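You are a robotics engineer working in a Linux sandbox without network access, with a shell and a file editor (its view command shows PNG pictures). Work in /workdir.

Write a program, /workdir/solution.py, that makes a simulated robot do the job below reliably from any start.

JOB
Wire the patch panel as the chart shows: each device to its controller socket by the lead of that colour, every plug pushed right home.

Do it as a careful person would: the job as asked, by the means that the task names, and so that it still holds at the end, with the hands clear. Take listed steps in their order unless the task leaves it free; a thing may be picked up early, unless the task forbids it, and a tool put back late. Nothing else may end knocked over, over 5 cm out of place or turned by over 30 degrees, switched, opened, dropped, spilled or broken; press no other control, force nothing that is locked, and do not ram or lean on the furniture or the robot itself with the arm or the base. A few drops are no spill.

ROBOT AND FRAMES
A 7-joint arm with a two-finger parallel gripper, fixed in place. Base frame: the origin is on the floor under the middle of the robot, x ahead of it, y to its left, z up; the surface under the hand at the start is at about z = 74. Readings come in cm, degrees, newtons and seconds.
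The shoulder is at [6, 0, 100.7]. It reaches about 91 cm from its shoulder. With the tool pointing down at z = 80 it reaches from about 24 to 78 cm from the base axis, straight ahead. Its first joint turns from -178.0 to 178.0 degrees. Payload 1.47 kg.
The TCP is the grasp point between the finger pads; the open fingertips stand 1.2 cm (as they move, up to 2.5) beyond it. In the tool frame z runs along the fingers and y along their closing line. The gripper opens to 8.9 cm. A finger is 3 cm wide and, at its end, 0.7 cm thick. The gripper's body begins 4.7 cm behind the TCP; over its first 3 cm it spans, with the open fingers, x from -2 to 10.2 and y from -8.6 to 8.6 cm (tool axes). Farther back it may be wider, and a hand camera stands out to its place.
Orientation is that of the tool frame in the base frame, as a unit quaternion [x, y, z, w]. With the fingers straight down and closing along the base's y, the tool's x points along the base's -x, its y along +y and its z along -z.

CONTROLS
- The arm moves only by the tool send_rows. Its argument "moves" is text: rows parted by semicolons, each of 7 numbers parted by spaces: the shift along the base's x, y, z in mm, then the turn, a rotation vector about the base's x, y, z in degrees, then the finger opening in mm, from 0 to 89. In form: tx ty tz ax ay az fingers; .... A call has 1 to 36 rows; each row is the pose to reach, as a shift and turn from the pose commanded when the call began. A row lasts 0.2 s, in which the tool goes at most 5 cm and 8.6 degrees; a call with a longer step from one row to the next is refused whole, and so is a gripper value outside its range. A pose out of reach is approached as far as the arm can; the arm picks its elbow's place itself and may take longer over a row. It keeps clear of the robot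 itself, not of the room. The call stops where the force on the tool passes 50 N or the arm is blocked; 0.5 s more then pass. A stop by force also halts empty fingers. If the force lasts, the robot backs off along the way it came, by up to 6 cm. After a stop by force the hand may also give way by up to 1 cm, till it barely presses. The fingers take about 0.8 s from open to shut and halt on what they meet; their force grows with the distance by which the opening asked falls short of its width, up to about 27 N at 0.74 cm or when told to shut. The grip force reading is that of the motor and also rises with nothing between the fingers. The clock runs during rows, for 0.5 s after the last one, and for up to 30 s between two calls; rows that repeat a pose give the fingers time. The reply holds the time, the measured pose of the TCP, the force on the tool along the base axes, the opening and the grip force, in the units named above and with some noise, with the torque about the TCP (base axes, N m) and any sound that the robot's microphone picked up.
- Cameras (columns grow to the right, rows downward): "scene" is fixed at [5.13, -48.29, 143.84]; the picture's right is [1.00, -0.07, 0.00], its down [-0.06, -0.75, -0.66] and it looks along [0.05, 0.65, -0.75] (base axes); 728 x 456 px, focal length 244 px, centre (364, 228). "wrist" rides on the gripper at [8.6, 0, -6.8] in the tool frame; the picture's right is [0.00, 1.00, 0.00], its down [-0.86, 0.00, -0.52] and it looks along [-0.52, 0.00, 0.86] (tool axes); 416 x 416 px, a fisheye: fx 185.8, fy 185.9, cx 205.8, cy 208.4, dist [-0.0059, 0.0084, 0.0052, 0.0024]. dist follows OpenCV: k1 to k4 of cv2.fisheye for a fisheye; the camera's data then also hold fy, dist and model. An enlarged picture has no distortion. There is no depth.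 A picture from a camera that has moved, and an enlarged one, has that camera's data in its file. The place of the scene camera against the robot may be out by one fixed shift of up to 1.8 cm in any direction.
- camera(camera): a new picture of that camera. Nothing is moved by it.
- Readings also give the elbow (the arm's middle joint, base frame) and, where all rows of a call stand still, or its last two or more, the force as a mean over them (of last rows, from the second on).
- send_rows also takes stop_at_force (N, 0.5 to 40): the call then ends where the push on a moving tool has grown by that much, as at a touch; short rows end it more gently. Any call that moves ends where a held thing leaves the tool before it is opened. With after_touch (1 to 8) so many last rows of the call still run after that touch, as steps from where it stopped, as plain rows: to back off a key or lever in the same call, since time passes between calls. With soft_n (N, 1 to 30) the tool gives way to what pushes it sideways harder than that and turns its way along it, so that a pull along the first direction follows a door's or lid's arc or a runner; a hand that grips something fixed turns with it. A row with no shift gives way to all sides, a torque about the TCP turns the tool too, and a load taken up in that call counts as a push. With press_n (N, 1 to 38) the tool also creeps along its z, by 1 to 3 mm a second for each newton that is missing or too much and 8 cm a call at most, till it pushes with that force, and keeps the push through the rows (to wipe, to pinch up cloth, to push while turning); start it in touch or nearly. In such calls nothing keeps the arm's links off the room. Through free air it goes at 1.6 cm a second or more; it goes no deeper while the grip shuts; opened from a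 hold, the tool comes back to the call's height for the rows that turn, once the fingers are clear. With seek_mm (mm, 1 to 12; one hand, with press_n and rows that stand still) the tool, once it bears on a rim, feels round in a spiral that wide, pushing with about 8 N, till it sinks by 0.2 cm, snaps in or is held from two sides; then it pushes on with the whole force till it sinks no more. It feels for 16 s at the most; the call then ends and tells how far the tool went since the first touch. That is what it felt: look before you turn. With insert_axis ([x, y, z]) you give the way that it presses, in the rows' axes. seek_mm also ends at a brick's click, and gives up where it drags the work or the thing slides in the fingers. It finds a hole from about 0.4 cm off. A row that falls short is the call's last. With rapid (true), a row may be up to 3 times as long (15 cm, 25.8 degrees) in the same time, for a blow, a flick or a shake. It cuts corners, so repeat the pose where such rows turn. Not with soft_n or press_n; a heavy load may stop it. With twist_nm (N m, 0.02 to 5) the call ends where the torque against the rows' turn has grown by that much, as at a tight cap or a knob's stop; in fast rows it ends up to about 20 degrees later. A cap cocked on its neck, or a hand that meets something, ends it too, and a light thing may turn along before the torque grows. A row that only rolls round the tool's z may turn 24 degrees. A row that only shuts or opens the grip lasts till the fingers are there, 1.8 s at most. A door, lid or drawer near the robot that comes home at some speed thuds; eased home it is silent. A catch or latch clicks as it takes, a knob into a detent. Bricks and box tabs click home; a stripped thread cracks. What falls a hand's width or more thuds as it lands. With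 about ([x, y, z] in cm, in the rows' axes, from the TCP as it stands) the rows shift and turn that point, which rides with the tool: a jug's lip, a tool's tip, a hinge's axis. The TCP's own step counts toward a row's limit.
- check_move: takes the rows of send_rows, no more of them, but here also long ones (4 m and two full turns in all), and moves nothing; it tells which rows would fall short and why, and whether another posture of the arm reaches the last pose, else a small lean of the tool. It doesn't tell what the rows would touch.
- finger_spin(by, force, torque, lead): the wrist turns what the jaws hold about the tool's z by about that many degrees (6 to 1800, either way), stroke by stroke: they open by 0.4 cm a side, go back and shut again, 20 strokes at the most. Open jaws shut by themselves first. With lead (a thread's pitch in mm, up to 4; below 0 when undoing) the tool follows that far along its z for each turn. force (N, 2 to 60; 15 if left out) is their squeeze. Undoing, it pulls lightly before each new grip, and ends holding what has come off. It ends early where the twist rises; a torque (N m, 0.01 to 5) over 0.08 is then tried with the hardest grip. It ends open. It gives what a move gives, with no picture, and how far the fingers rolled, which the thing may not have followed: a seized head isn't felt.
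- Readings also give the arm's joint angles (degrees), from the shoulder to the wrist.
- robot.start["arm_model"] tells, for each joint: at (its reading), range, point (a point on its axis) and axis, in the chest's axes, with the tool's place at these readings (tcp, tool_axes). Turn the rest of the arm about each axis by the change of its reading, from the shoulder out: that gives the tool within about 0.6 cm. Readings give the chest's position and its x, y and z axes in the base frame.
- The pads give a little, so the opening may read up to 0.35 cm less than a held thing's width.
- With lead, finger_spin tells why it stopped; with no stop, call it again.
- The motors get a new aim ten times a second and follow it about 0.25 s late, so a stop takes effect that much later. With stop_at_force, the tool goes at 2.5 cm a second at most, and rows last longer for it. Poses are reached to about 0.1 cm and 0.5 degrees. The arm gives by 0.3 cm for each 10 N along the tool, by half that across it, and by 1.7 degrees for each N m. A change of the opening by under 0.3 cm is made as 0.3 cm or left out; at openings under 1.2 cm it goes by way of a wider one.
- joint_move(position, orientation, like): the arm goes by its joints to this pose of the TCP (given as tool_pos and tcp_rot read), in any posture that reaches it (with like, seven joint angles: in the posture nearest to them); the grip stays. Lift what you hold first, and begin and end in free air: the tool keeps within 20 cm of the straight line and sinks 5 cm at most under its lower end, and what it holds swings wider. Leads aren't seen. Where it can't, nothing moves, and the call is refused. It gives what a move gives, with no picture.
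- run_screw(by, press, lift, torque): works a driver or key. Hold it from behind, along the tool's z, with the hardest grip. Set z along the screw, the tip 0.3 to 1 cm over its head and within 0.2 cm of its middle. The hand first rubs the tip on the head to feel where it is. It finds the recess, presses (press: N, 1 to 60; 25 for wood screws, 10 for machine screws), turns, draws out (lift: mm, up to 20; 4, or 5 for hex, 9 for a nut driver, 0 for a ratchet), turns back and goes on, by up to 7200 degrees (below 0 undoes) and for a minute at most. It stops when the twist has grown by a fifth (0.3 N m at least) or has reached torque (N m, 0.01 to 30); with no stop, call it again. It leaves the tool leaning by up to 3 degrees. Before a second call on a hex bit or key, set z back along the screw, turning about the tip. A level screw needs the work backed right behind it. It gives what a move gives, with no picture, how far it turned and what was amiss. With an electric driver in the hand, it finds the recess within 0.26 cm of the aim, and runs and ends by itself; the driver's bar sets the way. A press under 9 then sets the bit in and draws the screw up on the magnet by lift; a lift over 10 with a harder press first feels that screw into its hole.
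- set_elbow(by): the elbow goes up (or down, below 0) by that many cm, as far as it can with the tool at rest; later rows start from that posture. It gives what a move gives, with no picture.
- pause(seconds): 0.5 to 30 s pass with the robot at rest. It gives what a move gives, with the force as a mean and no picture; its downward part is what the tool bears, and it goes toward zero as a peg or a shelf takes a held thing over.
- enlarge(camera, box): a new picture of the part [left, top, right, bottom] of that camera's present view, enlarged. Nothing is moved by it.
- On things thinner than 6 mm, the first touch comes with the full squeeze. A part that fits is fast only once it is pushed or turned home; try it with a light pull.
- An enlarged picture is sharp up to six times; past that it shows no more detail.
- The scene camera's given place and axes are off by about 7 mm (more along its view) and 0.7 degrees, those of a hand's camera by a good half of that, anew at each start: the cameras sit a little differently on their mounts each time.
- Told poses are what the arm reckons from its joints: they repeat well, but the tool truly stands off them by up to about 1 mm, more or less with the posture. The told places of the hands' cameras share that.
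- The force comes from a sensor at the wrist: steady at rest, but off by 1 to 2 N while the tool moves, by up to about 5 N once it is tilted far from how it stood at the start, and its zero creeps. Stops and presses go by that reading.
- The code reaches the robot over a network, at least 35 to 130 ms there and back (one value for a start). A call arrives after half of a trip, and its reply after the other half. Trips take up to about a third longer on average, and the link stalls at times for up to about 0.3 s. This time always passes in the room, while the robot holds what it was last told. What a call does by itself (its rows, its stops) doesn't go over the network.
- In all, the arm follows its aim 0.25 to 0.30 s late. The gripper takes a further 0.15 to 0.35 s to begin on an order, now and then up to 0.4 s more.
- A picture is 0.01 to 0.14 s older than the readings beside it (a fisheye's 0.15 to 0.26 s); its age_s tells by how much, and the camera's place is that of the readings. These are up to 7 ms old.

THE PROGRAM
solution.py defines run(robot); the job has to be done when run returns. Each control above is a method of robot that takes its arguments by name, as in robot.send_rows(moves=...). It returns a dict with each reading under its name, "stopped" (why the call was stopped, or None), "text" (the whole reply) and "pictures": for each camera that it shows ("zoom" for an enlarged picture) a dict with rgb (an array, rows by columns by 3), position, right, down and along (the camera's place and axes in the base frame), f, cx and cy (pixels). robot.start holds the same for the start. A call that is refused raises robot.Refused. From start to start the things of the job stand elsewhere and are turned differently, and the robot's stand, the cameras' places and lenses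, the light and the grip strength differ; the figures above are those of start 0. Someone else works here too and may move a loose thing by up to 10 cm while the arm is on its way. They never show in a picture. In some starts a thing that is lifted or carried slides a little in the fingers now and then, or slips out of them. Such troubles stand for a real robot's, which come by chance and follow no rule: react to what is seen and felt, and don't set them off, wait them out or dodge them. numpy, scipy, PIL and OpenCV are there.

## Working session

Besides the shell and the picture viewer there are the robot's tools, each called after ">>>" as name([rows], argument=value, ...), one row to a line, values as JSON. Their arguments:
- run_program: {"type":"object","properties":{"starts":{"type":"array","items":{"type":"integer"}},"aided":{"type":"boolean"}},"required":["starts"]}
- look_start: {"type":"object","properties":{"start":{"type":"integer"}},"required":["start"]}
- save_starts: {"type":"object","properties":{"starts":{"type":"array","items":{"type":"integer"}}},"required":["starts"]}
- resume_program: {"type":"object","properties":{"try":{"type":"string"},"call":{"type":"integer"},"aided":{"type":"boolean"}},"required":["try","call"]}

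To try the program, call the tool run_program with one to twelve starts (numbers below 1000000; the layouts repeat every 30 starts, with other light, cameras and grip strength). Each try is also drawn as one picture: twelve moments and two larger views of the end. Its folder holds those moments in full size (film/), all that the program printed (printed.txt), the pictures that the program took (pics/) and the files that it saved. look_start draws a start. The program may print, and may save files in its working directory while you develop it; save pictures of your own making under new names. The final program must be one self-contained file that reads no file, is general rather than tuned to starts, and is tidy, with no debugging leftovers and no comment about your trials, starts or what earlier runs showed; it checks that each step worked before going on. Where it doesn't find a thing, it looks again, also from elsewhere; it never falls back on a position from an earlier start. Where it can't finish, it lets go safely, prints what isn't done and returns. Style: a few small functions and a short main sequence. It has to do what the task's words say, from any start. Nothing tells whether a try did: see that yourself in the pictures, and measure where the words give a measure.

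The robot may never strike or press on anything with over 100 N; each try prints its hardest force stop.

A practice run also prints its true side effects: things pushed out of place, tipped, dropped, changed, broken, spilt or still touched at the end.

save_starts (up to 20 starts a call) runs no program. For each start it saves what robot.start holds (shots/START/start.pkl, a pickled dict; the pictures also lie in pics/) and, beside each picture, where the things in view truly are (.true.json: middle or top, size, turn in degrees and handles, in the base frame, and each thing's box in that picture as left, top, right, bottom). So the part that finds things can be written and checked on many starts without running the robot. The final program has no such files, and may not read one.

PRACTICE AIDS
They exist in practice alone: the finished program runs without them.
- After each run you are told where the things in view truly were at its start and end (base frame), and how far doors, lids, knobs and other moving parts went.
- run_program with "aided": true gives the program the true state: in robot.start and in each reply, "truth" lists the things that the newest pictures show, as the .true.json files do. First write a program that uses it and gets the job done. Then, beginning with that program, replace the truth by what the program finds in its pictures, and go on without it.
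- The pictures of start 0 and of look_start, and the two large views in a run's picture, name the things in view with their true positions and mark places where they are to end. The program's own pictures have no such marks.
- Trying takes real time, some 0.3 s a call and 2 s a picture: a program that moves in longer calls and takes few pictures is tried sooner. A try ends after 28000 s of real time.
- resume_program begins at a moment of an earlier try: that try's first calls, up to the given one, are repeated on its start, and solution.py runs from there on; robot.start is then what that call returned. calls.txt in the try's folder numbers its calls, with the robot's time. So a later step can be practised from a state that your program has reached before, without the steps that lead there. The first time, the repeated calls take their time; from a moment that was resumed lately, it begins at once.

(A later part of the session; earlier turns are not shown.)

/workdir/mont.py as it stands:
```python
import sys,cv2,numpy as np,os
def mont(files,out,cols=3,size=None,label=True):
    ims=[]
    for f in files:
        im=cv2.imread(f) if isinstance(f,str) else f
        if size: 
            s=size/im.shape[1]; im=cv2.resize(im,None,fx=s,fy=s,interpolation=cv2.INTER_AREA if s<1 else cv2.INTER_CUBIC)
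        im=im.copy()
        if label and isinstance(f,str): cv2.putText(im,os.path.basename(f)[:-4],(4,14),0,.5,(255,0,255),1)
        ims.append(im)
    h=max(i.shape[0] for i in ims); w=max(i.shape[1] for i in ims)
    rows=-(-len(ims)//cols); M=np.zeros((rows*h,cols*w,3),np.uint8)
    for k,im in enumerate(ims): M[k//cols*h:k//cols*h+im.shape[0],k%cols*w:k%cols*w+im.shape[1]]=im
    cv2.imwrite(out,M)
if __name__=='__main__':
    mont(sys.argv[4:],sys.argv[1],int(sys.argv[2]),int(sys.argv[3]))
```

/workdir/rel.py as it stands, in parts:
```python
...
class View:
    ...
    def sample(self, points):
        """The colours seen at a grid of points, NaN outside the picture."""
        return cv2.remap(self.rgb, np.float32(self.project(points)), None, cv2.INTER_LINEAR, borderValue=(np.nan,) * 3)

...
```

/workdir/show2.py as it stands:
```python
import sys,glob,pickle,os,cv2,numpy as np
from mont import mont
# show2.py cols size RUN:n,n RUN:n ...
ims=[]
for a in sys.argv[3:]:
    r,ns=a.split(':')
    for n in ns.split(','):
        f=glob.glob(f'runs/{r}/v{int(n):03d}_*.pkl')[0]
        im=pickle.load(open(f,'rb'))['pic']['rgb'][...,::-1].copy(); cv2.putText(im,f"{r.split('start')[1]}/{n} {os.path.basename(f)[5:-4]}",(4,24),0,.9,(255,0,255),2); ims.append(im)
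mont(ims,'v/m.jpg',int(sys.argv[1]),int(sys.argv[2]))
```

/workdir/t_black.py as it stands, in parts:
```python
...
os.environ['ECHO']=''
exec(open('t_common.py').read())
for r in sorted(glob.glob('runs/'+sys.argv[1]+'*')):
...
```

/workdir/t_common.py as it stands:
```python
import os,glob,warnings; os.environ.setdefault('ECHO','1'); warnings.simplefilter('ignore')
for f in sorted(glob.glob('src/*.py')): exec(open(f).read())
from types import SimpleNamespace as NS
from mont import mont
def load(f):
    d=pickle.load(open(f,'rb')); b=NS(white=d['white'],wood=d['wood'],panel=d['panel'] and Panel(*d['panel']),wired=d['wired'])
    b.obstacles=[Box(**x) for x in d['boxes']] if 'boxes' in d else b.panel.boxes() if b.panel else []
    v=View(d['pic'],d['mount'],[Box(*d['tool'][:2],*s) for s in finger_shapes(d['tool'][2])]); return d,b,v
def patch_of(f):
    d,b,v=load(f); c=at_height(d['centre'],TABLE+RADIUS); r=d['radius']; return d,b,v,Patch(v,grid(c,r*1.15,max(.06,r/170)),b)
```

View /workdir/v/m.jpg

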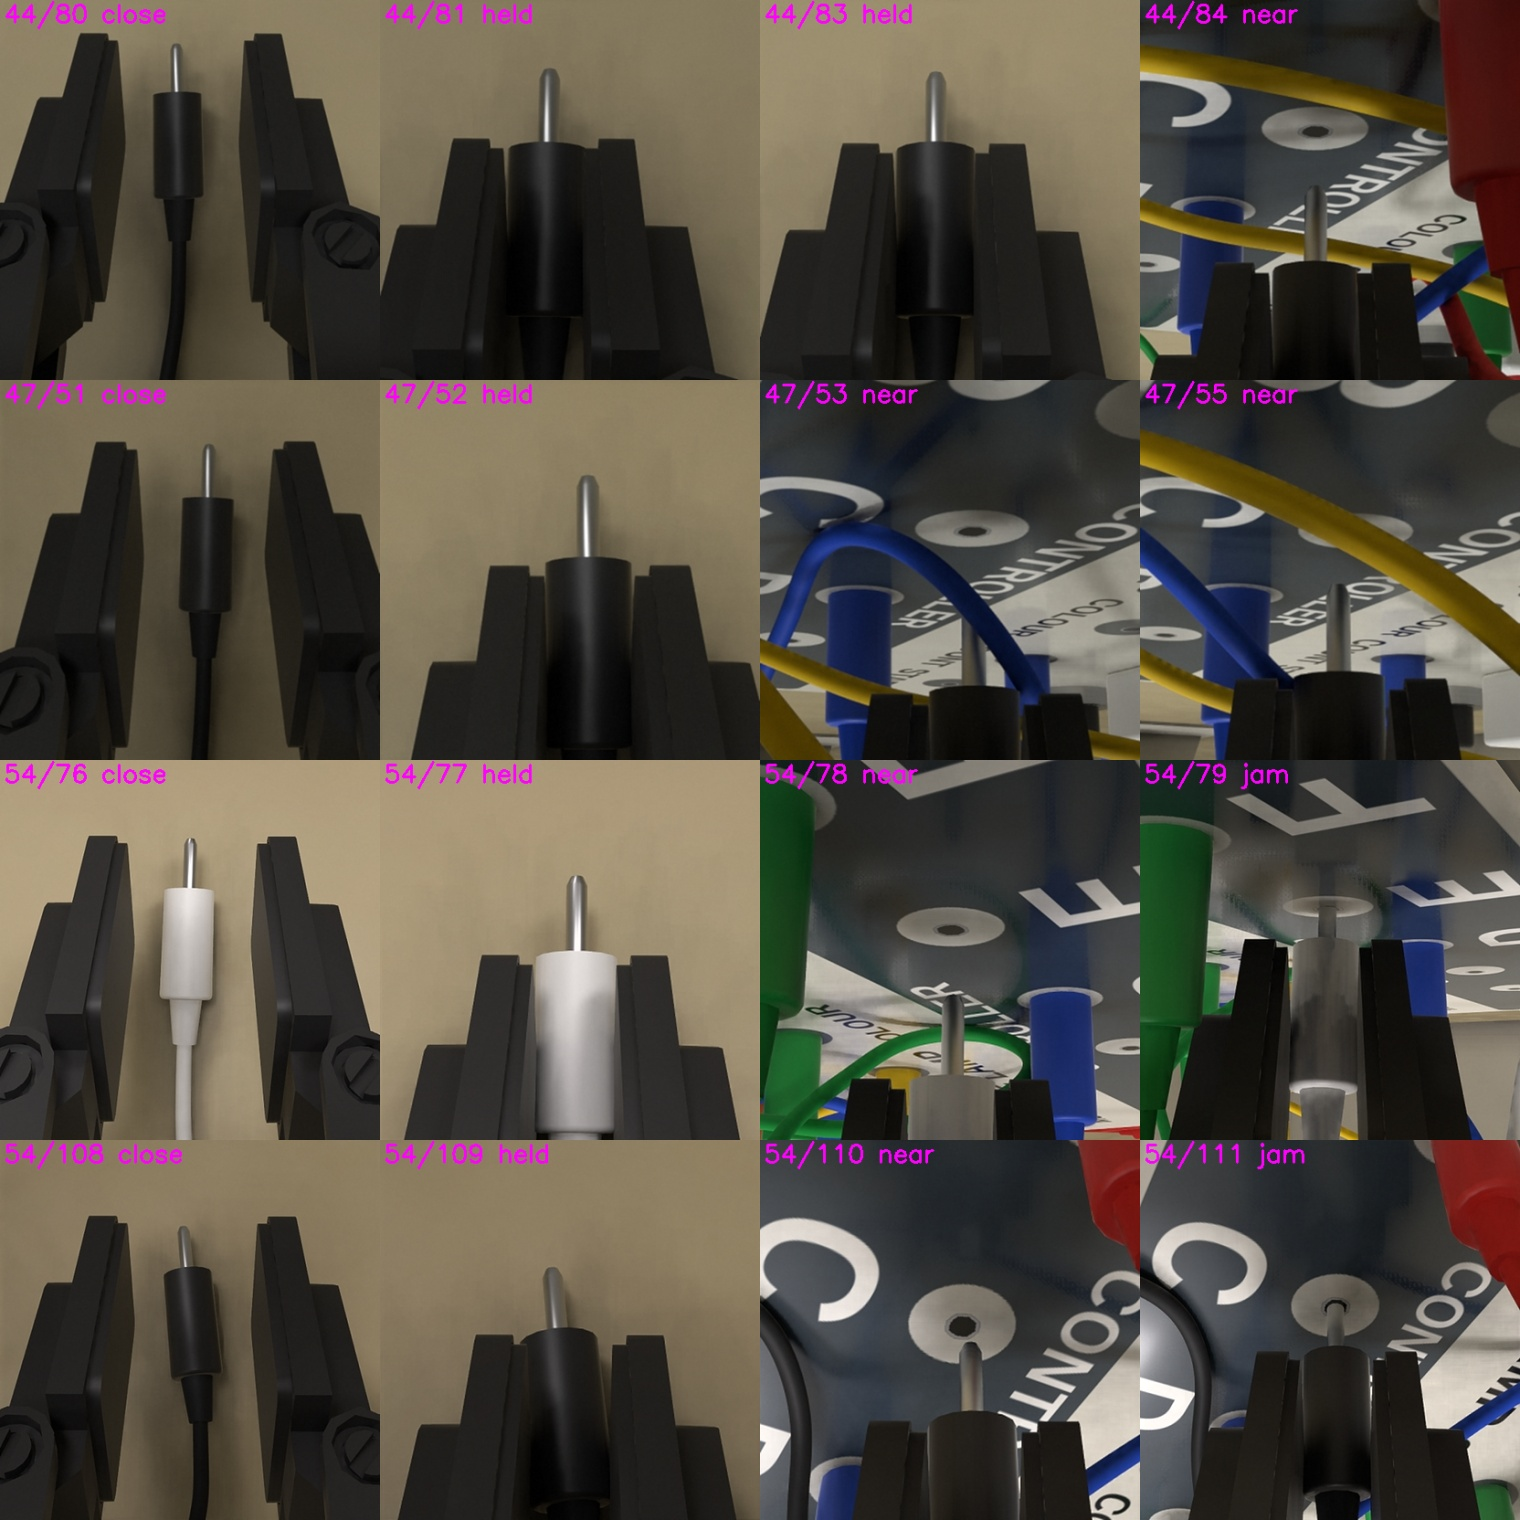

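```bash
cd /workdir; show(){ awk -v a=$2 -v b=$3 '/^   \./{t=$2; next} t>a && t<b {print int(t),$0}' runs/021_start$1/log.txt | grep -vE 'dab|^[0-9]+ scene' | sed 's/ 74.65//g; s/  */ /g' | cut -c1-140; }; show 37 1215 1345; python show2.py 4 380 021_start37:106,109,110,111,116,119,120,121
```

```text
1219 pic 106 wide [91, 45, 319, 272]
1219 effort <white [54.49 24.64] 150 0.92> 0.23 0.0 True 28.11 0
1219 effort <white [56.53 26.05] 160 0.92> 0.17 0.0 True 30.35 0
1219 effort <white [54.32 24.66] 150 0.95> 0.22 0.0 True 28.04 0
1219 effort <white [56.07 26.21] 160 0.91> 0.18 0.0 True 30.26 0
1219 effort <white [ 70.88 -63.03 ] 0 0.93> 0.0 0.05 True 69.9 0
1219 effort <white [ 66.58 -63.03 ] 180 0.87> 0.0 0.0 True 68.16 0
1219 effort <white [ 64.39 -63.03 ] 180 0.71> 0.0 0.0 True 67.36 0
1219 effort <white [54.6 24.45] 150 0.93> 0.21 0.0 True 27.99 0
1219 effort <white [56.35 26. ] 160 0.91> 0.15 0.0 True 30.22 0
1226 pic 107 wide [92, 44, 319, 272]
1226 effort <white [54.49 24.64] 150 0.92> 0.23 0.0 True 28.11 0
1226 effort <white [56.53 26.05] 160 0.92> 0.17 0.0 True 30.35 0
1226 effort <white [54.32 24.66] 150 0.95> 0.22 0.0 True 28.04 0
1226 effort <white [56.07 26.21] 160 0.91> 0.18 0.0 True 30.26 0
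1226 effort <white [ 70.88 -63.03 ] 0 0.93> 0.0 0.05 True 69.9 0
1226 effort <white [ 66.58 -63.03 ] 180 0.87> 0.0 0.0 True 68.16 0
1226 effort <white [ 64.39 -63.03 ] 180 0.71> 0.0 0.0 True 67.36 0
1226 effort <white [54.6 24.45] 150 0.93> 0.21 0.0 True 27.99 0
1226 effort <white [56.35 26. ] 160 0.91> 0.15 0.0 True 30.22 0
1226 effort <white [39.52 65.11] 180 0.73> 0.1 0.22 True 65.05 0
1226 effort <white [65.42 65.11] 20 0.57> 0.26 0.33 True 69.53 0
1226 effort <white [69.18 65.11] 20 0.57> 0.26 0.33 True 70.94 0
1226 effort <white [74.34 65.11] 160 0.56> 0.26 0.33 True 73.16 0
1226 effort <white [78.96 65.11] 20 0.56> 0.26 0.33 True 75.39 0
1226 effort <white [76.15 65.11] 160 0.56> 0.26 0.33 True 74.0 0
1226 effort <white [71.05 65.11] 160 0.56> 0.26 0.33 True 71.71 0
1230 pic 108 wide [91, 45, 319, 272]
1230 effort <white [54.49 24.64] 150 0.92> 0.23 0.0 True 28.11 0
1230 effort <white [56.53 26.05] 160 0.92> 0.17 0.0 True 30.35 0
1230 effort <white [54.32 24.66] 150 0.95> 0.22 0.0 True 28.04 0
1230 effort <white [56.07 26.21] 160 0.91> 0.18 0.0 True 30.26 0
1230 effort <white [ 70.88 -63.03 ] 0 0.93> 0.0 0.05 True 69.9 0
1230 effort <white [ 66.58 -63.03 ] 180 0.87> 0.0 0.0 True 68.16 0
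1230 effort <white [ 64.39 -63.03 ] 180 0.71> 0.0 0.0 True 67.36 0
1230 effort <white [54.6 24.45] 150 0.93> 0.21 0.0 True 27.99 0
1230 effort <white [56.35 26. ] 160 0.91> 0.15 0.0 True 30.22 0
1230 effort <white [39.52 65.11] 180 0.73> 0.1 0.22 True 65.05 0
1230 effort <white [65.42 65.11] 20 0.57> 0.26 0.33 True 69.53 0
1230 effort <white [69.18 65.11] 20 0.57> 0.26 0.33 True 70.94 0
1230 effort <white [74.34 65.11] 160 0.56> 0.26 0.33 True 73.16 0
1230 effort <white [78.96 65.11] 20 0.56> 0.26 0.33 True 75.39 0
1230 effort <white [76.15 65.11] 160 0.56> 0.26 0.33 True 74.0 0
1230 effort <white [71.05 65.11] 160 0.56> 0.26 0.33 True 71.71 0
1230 effort <white [ 63.74 -64.51 ] 140 0.74> 0.28 0.31 True 68.52 0
1230 effort <white [ 80.64 -65.34 ] 0 0.69> 0.33 0.44 True 76.57 0
1230 effort <white [ 48.64 -65.47 ] 0 0.68> 0.0 0.44 True 66.01 0
1230 PLUG <white [56.35 26. ] 160 0.91> (0, 4)
1230 place [ 38.93 -20.93 ] -112 0.95 20
1238 pic 109 close [144, 125, 266, 247]
1238 again <white [56.35 26. ] 160 0.91> -> <white [56.27 26.13] 163 0.85>
1240 pic 110 close [156, 175, 254, 273]
1240 again <white [56.27 26.13] 163 0.85> -> <white [56.29 26.11] 162 0.93>
1240 pinch [-18. 0. 0.] [0.12 0.14 0.13 0.12 0.11 0.06 0.1 0.05]
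1243 pinch touch [-0.02 -0. 1.28]
1243 STUCK the fingers found no room beside the white lead
1256 pic 112 wide [92, 45, 319, 272]
1259 pic 113 wide [91, 45, 319, 272]
1264 pic 114 wide [91, 44, 319, 272]
1264 effort <white [54.69 24.64] 150 0.92> 0.25 0.0 True 28.2 0
1264 effort <white [56.3 26.19] 160 0.91> 0.19 0.0 True 30.36 1
1264 effort <white [54.46 24.66] 150 0.95> 0.24 0.0 True 28.11 0
1264 effort <white [56.41 26.01] 160 0.92> 0.16 0.0 True 30.26 1
1264 effort <white [57.05 23.17] -40 0.56> 0.04 0.0 True 28.22 0
1264 effort <white [ 66.66 -63.03 ] 180 0.88> 0.0 0.0 True 68.19 0
1264 effort <white [ 64.39 -63.03 ] 180 0.70> 0.0 0.0 True 67.36 0
1270 pic 115 wide [91, 45, 319, 272]
1270 effort <white [54.69 24.64] 150 0.92> 0.25 0.0 True 28.2 0
1270 effort <white [56.3 26.19] 160 0.91> 0.19 0.0 True 30.36 1
1270 effort <white [54.46 24.66] 150 0.95> 0.24 0.0 True 28.11 0
1270 effort <white [56.41 26.01] 160 0.92> 0.16 0.0 True 30.26 1
1270 effort <white [57.05 23.17] -40 0.56> 0.04 0.0 True 28.22 0
1270 effort <white [ 66.66 -63.03 ] 180 0.88> 0.0 0.0 True 68.19 0
1270 effort <white [ 64.39 -63.03 ] 180 0.70> 0.0 0.0 True 67.36 0
1270 effort <white [54.52 24.59] 150 0.95> 0.22 0.0 True 28.08 0
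1270 effort <white [56.35 26. ] 160 0.91> 0.16 0.0 True 30.22 1
1275 pic 116 wide [91, 45, 319, 272]
1275 effort <white [54.69 24.64] 150 0.92> 0.25 0.0 True 28.2 0
1275 effort <white [56.3 26.19] 160 0.91> 0.19 0.0 True 30.36 1
1275 effort <white [54.46 24.66] 150 0.95> 0.24 0.0 True 28.11 0
1275 effort <white [56.41 26.01] 160 0.92> 0.16 0.0 True 30.26 1
1275 effort <white [57.05 23.17] -40 0.56> 0.04 0.0 True 28.22 0
1275 effort <white [ 66.66 -63.03 ] 180 0.88> 0.0 0.0 True 68.19 0
1275 effort <white [ 64.39 -63.03 ] 180 0.70> 0.0 0.0 True 67.36 0
1275 effort <white [54.52 24.59] 150 0.95> 0.22 0.0 True 28.08 0
1275 effort <white [56.35 26. ] 160 0.91> 0.16 0.0 True 30.22 1
1281 pic 117 wide [92, 45, 319, 272]
1281 effort <white [54.69 24.64] 150 0.92> 0.25 0.0 True 28.2 0
1281 effort <white [56.3 26.19] 160 0.91> 0.19 0.0 True 30.36 1
1281 effort <white [54.46 24.66] 150 0.95> 0.24 0.0 True 28.11 0
1281 effort <white [56.41 26.01] 160 0.92> 0.16 0.0 True 30.26 1
1281 effort <white [57.05 23.17] -40 0.56> 0.04 0.0 True 28.22 0
1281 effort <white [ 66.66 -63.03 ] 180 0.88> 0.0 0.0 True 68.19 0
1281 effort <white [ 64.39 -63.03 ] 180 0.70> 0.0 0.0 True 67.36 0
1281 effort <white [54.52 24.59] 150 0.95> 0.22 0.0 True 28.08 0
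1281 effort <white [56.35 26. ] 160 0.91> 0.16 0.0 True 30.22 1
1281 effort <white [40.01 65.11] -170 0.71> 0.14 0.26 True 65.04 0
1281 effort <white [66.64 65.11] 160 0.57> 0.26 0.33 True 69.96 0
1281 effort <white [80.33 65.11] 20 0.57> 0.27 0.33 True 76.09 0
1281 effort <white [69.04 65.11] 160 0.56> 0.26 0.33 True 70.88 0
1281 effort <white [70.45 65.11] 160 0.56> 0.27 0.33 True 71.46 0
1281 effort <white [73.08 65.11] 20 0.55> 0.28 0.33 True 72.59 0
1287 pic 118 wide [90, 45, 318, 272]
1287 effort <white [54.69 24.64] 150 0.92> 0.25 0.0 True 28.2 0
1287 effort <white [56.3 26.19] 160 0.91> 0.19 0.0 True 30.36 1
1287 effort <white [54.46 24.66] 150 0.95> 0.24 0.0 True 28.11 0
1287 effort <white [56.41 26.01] 160 0.92> 0.16 0.0 True 30.26 1
1287 effort <white [57.05 23.17] -40 0.56> 0.04 0.0 True 28.22 0
1287 effort <white [ 66.66 -63.03 ] 180 0.88> 0.0 0.0 True 68.19 0
1287 effort <white [ 64.39 -63.03 ] 180 0.70> 0.0 0.0 True 67.36 0
1287 effort <white [54.52 24.59] 150 0.95> 0.22 0.0 True 28.08 0
1287 effort <white [56.35 26. ] 160 0.91> 0.16 0.0 True 30.22 1
1287 effort <white [40.01 65.11] -170 0.71> 0.14 0.26 True 65.04 0
1287 effort <white [66.64 65.11] 160 0.57> 0.26 0.33 True 69.96 0
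1287 effort <white [80.33 65.11] 20 0.57> 0.27 0.33 True 76.09 0
1287 effort <white [69.04 65.11] 160 0.56> 0.26 0.33 True 70.88 0
1287 effort <white [70.45 65.11] 160 0.56> 0.27 0.33 True 71.46 0
1287 effort <white [73.08 65.11] 20 0.55> 0.28 0.33 True 72.59 0
1287 effort <white [ 63.74 -64.51 ] 140 0.74> 0.26 0.31 True 68.52 0
1287 effort <white [ 80.58 -65.14 ] 10 0.70> 0.38 0.33 True 76.37 0
1287 effort <white [ 48.84 -65.47 ] 0 0.66> 0.0 0.44 True 66.03 0
1287 PLUG <white [54.52 24.59] 150 0.95> (0, 4)
1287 place [ 38.93 -20.93 ] -112 1.38 20
1295 pic 119 close [144, 126, 265, 247]
1295 again <white [54.52 24.59] 150 0.95> -> <white [54.5 24.71] 152 0.84>
1297 pic 120 close [155, 174, 253, 273]
1297 again <white [54.5 24.71] 152 0.84> -> <white [54.49 24.67] 152 0.90>
1297 pinch [-28. 0. 0.] [0.16 0.13 0.21 0.11 0.21 0.04 0.2 0.15]
1300 pinch touch [ 0.02 -0.08 1.25]
1300 STUCK the fingers found no room beside the white lead
1314 pic 122 wide [91, 45, 319, 272]
1319 pic 123 wide [92, 45, 320, 272]
1323 pic 124 wide [91, 45, 319, 272]
1323 effort <white [54.61 24.58] 150 0.94> 0.27 0.0 True 28.11 1
1323 effort <white [56.3 26.19] 160 0.92> 0.18 0.0 True 30.36 1
1323 effort <white [54.49 24.54] 150 0.94> 0.22 0.0 True 28.02 1
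1323 effort <white [56.21 26.21] 160 0.93> 0.15 0.0 True 30.33 1
1323 effort <white [ 69.75 -63.03 ] 0 0.90> 0.0 0.04 True 69.42 0
1323 effort <white [ 66.6 -63.03 ] 180 0.90> 0.0 0.0 True 68.16 0
1323 effort <white [ 64.39 -63.03 ] 180 0.67> 0.0 0.0 True 67.36 0
1329 pic 125 wide [91, 45, 319, 272]
1329 effort <white [54.61 24.58] 150 0.94> 0.27 0.0 True 28.11 1
1329 effort <white [56.3 26.19] 160 0.92> 0.18 0.0 True 30.36 1
1329 effort <white [54.49 24.54] 150 0.94> 0.22 0.0 True 28.02 1
1329 effort <white [56.21 26.21] 160 0.93> 0.15 0.0 True 30.33 1
1329 effort <white [ 69.75 -63.03 ] 0 0.90> 0.0 0.04 True 69.42 0
1329 effort <white [ 66.6 -63.03 ] 180 0.90> 0.0 0.0 True 68.16 0
1329 effort <white [ 64.39 -63.03 ] 180 0.67> 0.0 0.0 True 67.36 0
1329 effort <white [54.6 24.45] 150 0.93> 0.22 0.0 True 27.99 1
1329 effort <white [56.41 26. ] 160 0.90> 0.15 0.0 True 30.25 1
1334 pic 126 wide [91, 45, 319, 272]
1334 effort <white [54.61 24.58] 150 0.94> 0.27 0.0 True 28.11 1
1334 effort <white [56.3 26.19] 160 0.92> 0.18 0.0 True 30.36 1
1334 effort <white [54.49 24.54] 150 0.94> 0.22 0.0 True 28.02 1
1334 effort <white [56.21 26.21] 160 0.93> 0.15 0.0 True 30.33 1
1334 effort <white [ 69.75 -63.03 ] 0 0.90> 0.0 0.04 True 69.42 0
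1334 effort <white [ 66.6 -63.03 ] 180 0.90> 0.0 0.0 True 68.16 0
1334 effort <white [ 64.39 -63.03 ] 180 0.67> 0.0 0.0 True 67.36 0
1334 effort <white [54.6 24.45] 150 0.93> 0.22 0.0 True 27.99 1
1334 effort <white [56.41 26. ] 160 0.90> 0.15 0.0 True 30.25 1
1339 pic 127 wide [91, 45, 318, 272]
1339 effort <white [54.61 24.58] 150 0.94> 0.27 0.0 True 28.11 1
1339 effort <white [56.3 26.19] 160 0.92> 0.18 0.0 True 30.36 1
1339 effort <white [54.49 24.54] 150 0.94> 0.22 0.0 True 28.02 1
1339 effort <white [56.21 26.21] 160 0.93> 0.15 0.0 True 30.33 1
1339 effort <white [ 69.75 -63.03 ] 0 0.90> 0.0 0.04 True 69.42 0
1339 effort <white [ 66.6 -63.03 ] 180 0.90> 0.0 0.0 True 68.16 0
1339 effort <white [ 64.39 -63.03 ] 180 0.67> 0.0 0.0 True 67.36 0
1339 effort <white [54.6 24.45] 150 0.93> 0.22 0.0 True 27.99 1
1339 effort <white [56.41 26. ] 160 0.90> 0.15 0.0 True 30.25 1
1339 effort <white [39.65 65.11] -170 0.75> 0.12 0.22 True 65.04 0
1339 effort <white [46.59 65.11] 160 0.56> 0.28 0.33 True 65.29 0
1339 effort <white [69.09 65.11] 20 0.56> 0.27 0.33 True 70.91 0
1339 effort <white [67.51 65.11] 160 0.56> 0.27 0.33 True 70.29 0
1339 effort <white [75.41 65.11] 160 0.55> 0.27 0.33 True 73.65 0
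1343 pic 128 wide [90, 45, 318, 272]
1343 effort <white [54.61 24.58] 150 0.94> 0.27 0.0 True 28.11 1
1343 effort <white [56.3 26.19] 160 0.92> 0.18 0.0 True 30.36 1
1343 effort <white [54.49 24.54] 150 0.94> 0.22 0.0 True 28.02 1
1343 effort <white [56.21 26.21] 160 0.93> 0.15 0.0 True 30.33 1
1343 effort <white [ 69.75 -63.03 ] 0 0.90> 0.0 0.04 True 69.42 0
1343 effort <white [ 66.6 -63.03 ] 180 0.90> 0.0 0.0 True 68.16 0
1343 effort <white [ 64.39 -63.03 ] 180 0.67> 0.0 0.0 True 67.36 0
1343 effort <white [54.6 24.45] 150 0.93> 0.22 0.0 True 27.99 1
1343 effort <white [56.41 26. ] 160 0.90> 0.15 0.0 True 30.25 1
1343 effort <white [39.65 65.11] -170 0.75> 0.12 0.22 True 65.04 0
1343 effort <white [46.59 65.11] 160 0.56> 0.28 0.33 True 65.29 0
1343 effort <white [69.09 65.11] 20 0.56> 0.27 0.33 True 70.91 0
1343 effort <white [67.51 65.11] 160 0.56> 0.27 0.33 True 70.29 0
1343 effort <white [75.41 65.11] 160 0.55> 0.27 0.33 True 73.65 0
1343 effort <white [ 63.74 -64.51 ] 140 0.74> 0.25 0.31 True 68.52 0
1343 effort <white [ 48.84 -65.47 ] 0 0.68> 0.0 0.44 True 66.03 0
1343 PLUG <white [56.21 26.21] 160 0.93> (0, 4)
1343 place [ 38.93 -20.93 ] -112 0.96 20
```

View /workdir/v/m.jpg

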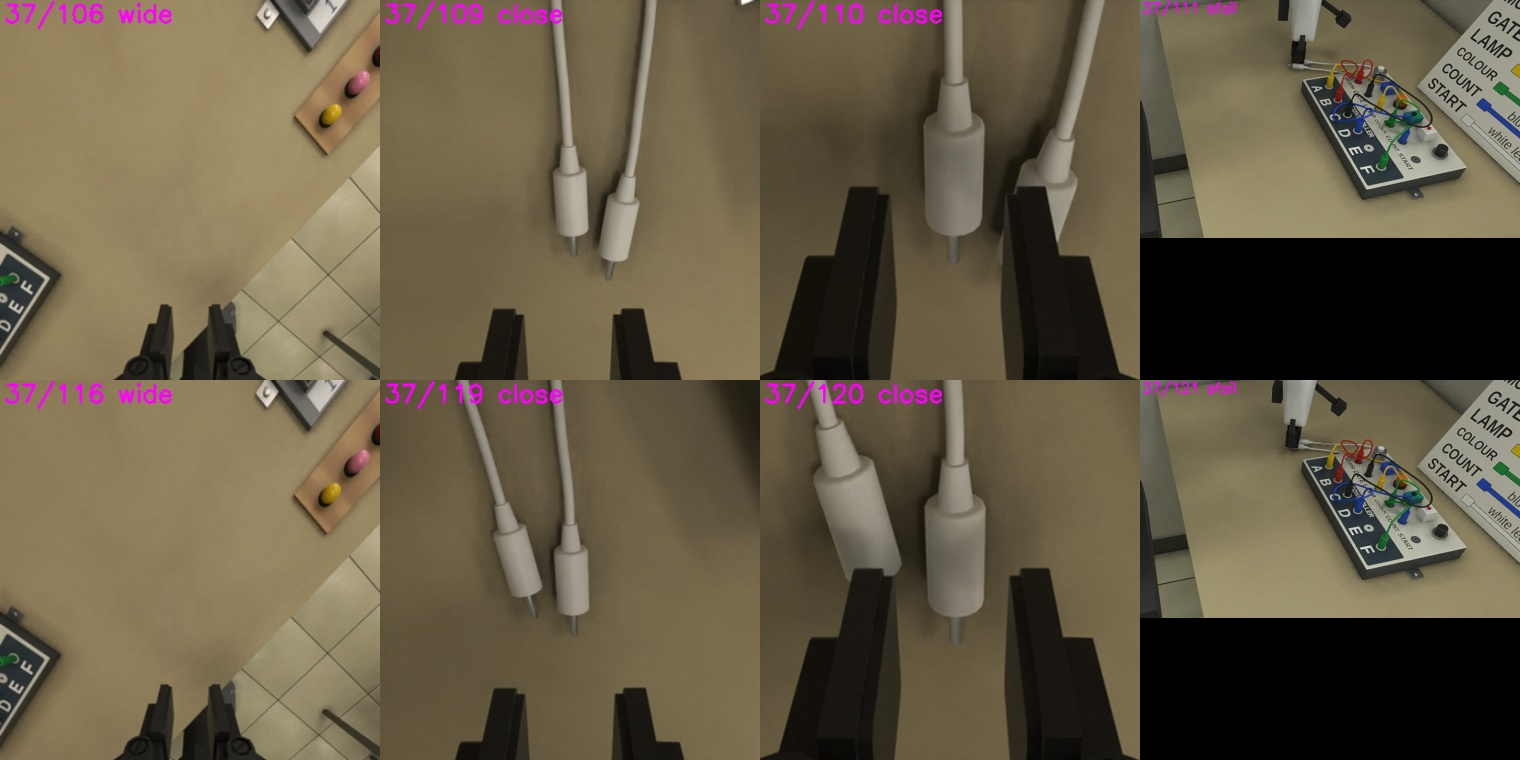

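```bash
cd /workdir; python - <<'E'
import json,glob,numpy as np,collections
P=[];O=collections.defaultdict(list)
for s in range(30):
    for f in glob.glob(f'shots/{s}/pics/*.true.json'):
        d=json.load(open(f)); T=d if isinstance(d,list) else d.get('things',d)
        for t in T:
            c=t.get('centre') or t.get('middle') or t.get('top')
            if t['name']=='plug': P.append(c)
            elif t['name']!='patch lead': O[t['name']].append((c,t.get('size')))
P=np.array(P); print(len(P),P.min(0),P.max(0),np.sort(P[:,1])[:8],np.sort(P[:,1])[-8:])
for k,v in O.items(): c=np.array([x[0] for x in v]); print(k,len(v),c.min(0),c.max(0),v[0][1])
E
python - <<'E'
import sys; sys.path.insert(0,'/workdir')
import cv2
from mont import mont
mont([cv2.imread(f'/workdir/shots/{s}/pics/000_scene.png') for s in (7,10,22,26)],'/workdir/v/m.jpg',2,728)
E
```

```text
600 [ 35.4 -46.8  74.6] [68.6 55.6 74.8] [-46.8 -46.8 -42.9 -42.9 -42.1 -42.1 -40.2 -40.2] [50.9 50.9 51.3 51.3 53.6 53.6 55.6 55.6]
```

```bash
cd /workdir; cat runs/01[67]*/log.txt runs/021*/log.txt | grep -E '^  effort' | sed -E 's/[][<>]/ /g' | awk '($4<-50||$4>56){k=$2" "int($3/3)*3" "int($4/2)*2; if($7>m[k]){m[k]=$7;s[k]=$9}} END{for(k in m) if (m[k]>0.7) print k,m[k],s[k]}' | sort -k3,3n | head -40
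```

```text
white 63 -64 0.74 0.31
white 60 -62 0.88 0.0
white 63 -62 0.74 0.0
white 66 -62 0.95 0.06
white 69 -62 0.96 0.06
white 57 -60 0.75 0.08
white 36 -58 0.79 0.0
white 42 -58 0.75 0.0
white 45 -58 0.79 0.0
white 51 -58 0.76 0.0
black 54 -54 0.99 0.0
black 51 -50 0.96 0.0
black 54 -50 0.97 0.0
white 30 58 0.76 0.23
white 33 58 0.85 0.29
white 30 60 0.76 0.16
white 39 64 0.75 0.22
```

```bash
cd /workdir; for d in runs/01[67]* runs/021*; do awk -v d=$(basename $d) '/^  pic/{p=$2} /^  effort/{l=$0; gsub(/[][<>]/," ",l); split(l,a," "); k=a[2]" "int(a[3]/3)*3" "int(a[4]/2)*2; if ((a[4]<-52&&a[4]>-61.9||a[4]>56&&a[4]<62)&&a[7]>.74&&!(k in s)){s[k]=1; print d,p,k,a[7],a[10]}}' $d/log.txt; done | head -20
```

```text
016_start0 11 white 33 58 0.77 False
016_start1 134 white 30 58 0.76 False
016_start8 11 black 54 -54 0.99 False
017_start0 42 white 33 58 0.77 False
017_start1 55 white 30 60 0.76 False
017_start18 12 white 33 58 0.85 False
017_start2 29 white 45 -58 0.75 True
017_start6 27 white 36 -58 0.78 True
017_start8 12 black 54 -54 0.99 False
021_start34 42 white 51 -58 0.75 False
021_start34 54 white 42 -58 0.75 False
021_start44 12 white 45 -58 0.79 True
021_start44 12 white 36 -58 0.78 True
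021_start45 12 white 57 -60 0.75 True
```

```bash
cd /workdir; python show2.py 3 500 021_start44:12 021_start34:42 017_start18:12 021_start45:12 016_start8:11 021_start37:105
```

```text
(no output)
```

View /workdir/v/m.jpg

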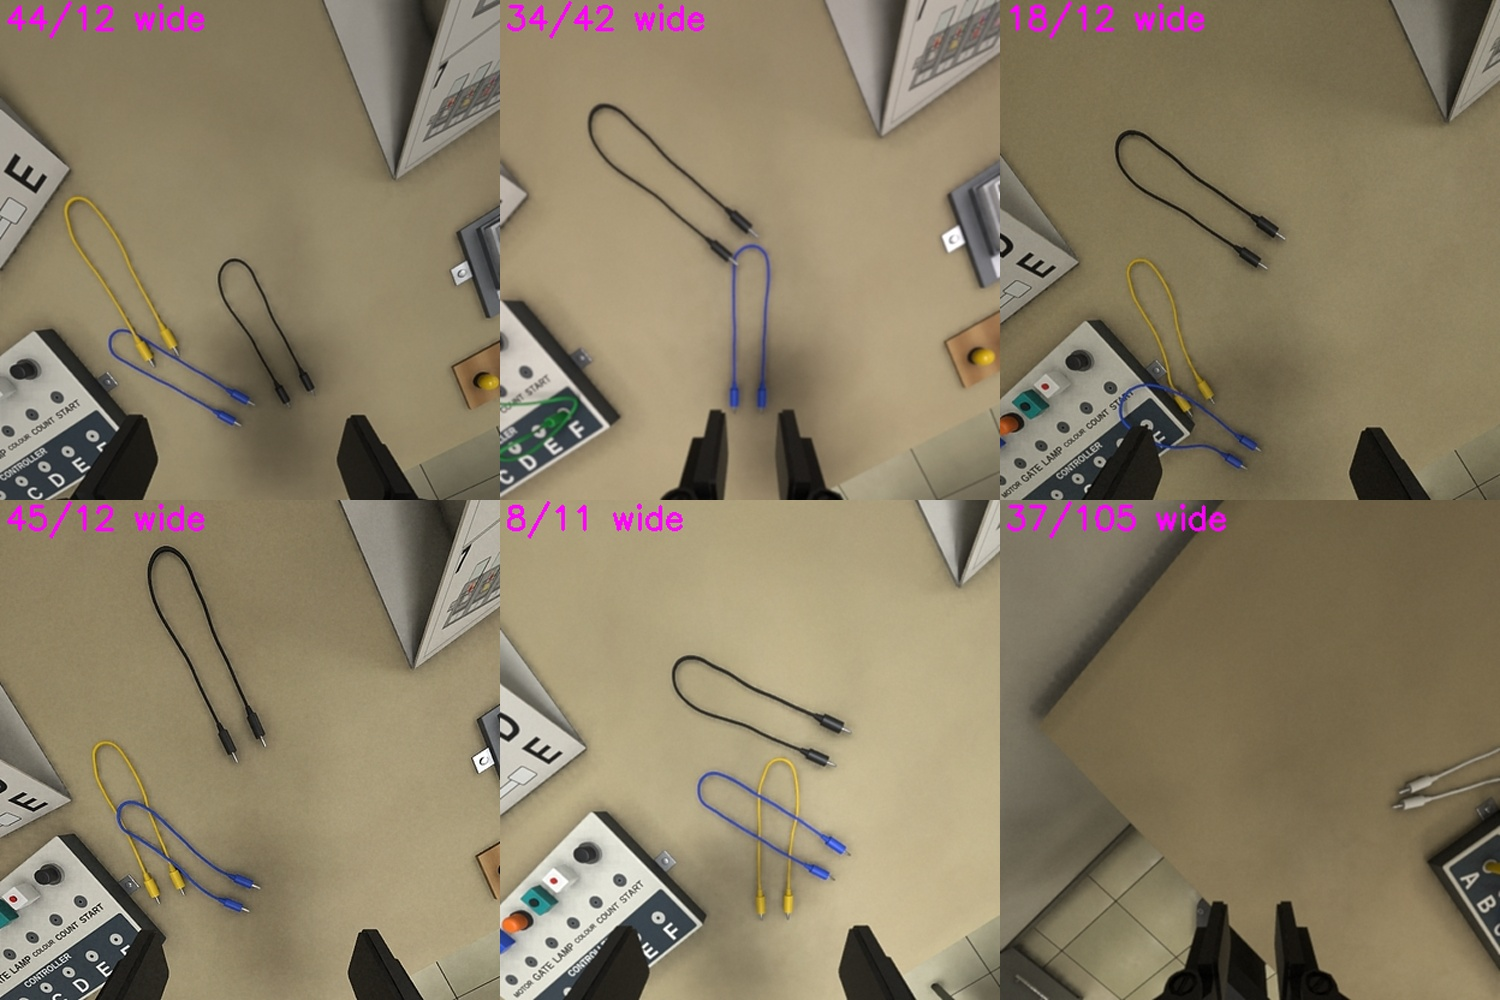

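```bash
cd /workdir; cat > t_len.py <<'E'
import os; os.environ['ECHO']=''
exec(open('t_common.py').read())
from skimage.morphology import skeletonize
E
cat > t_len.py <<'E'
import os; os.environ['ECHO']=''
exec(open('t_common.py').read())
ims=[]
for r,n in (('021_start44',12),('021_start45',12),('021_start34',42),('017_start18',12)):
    d,b,v,p=patch_of(glob.glob(f'runs/{r}/v{n:03d}_*')[0])
    im=np.nan_to_num(v.sample(p.points)).astype(np.uint8)[::-1,::-1,::-1].copy(); print(p.step,im.shape); ims.append(im)
mont(ims,'v/m.jpg',4,391)
E
python t_len.py
```

```text
0.1411764705882348 (393, 393, 3)
0.1411764705882348 (393, 393, 3)
0.1411764705882348 (393, 393, 3)
0.1411764705882348 (393, 393, 3)
```

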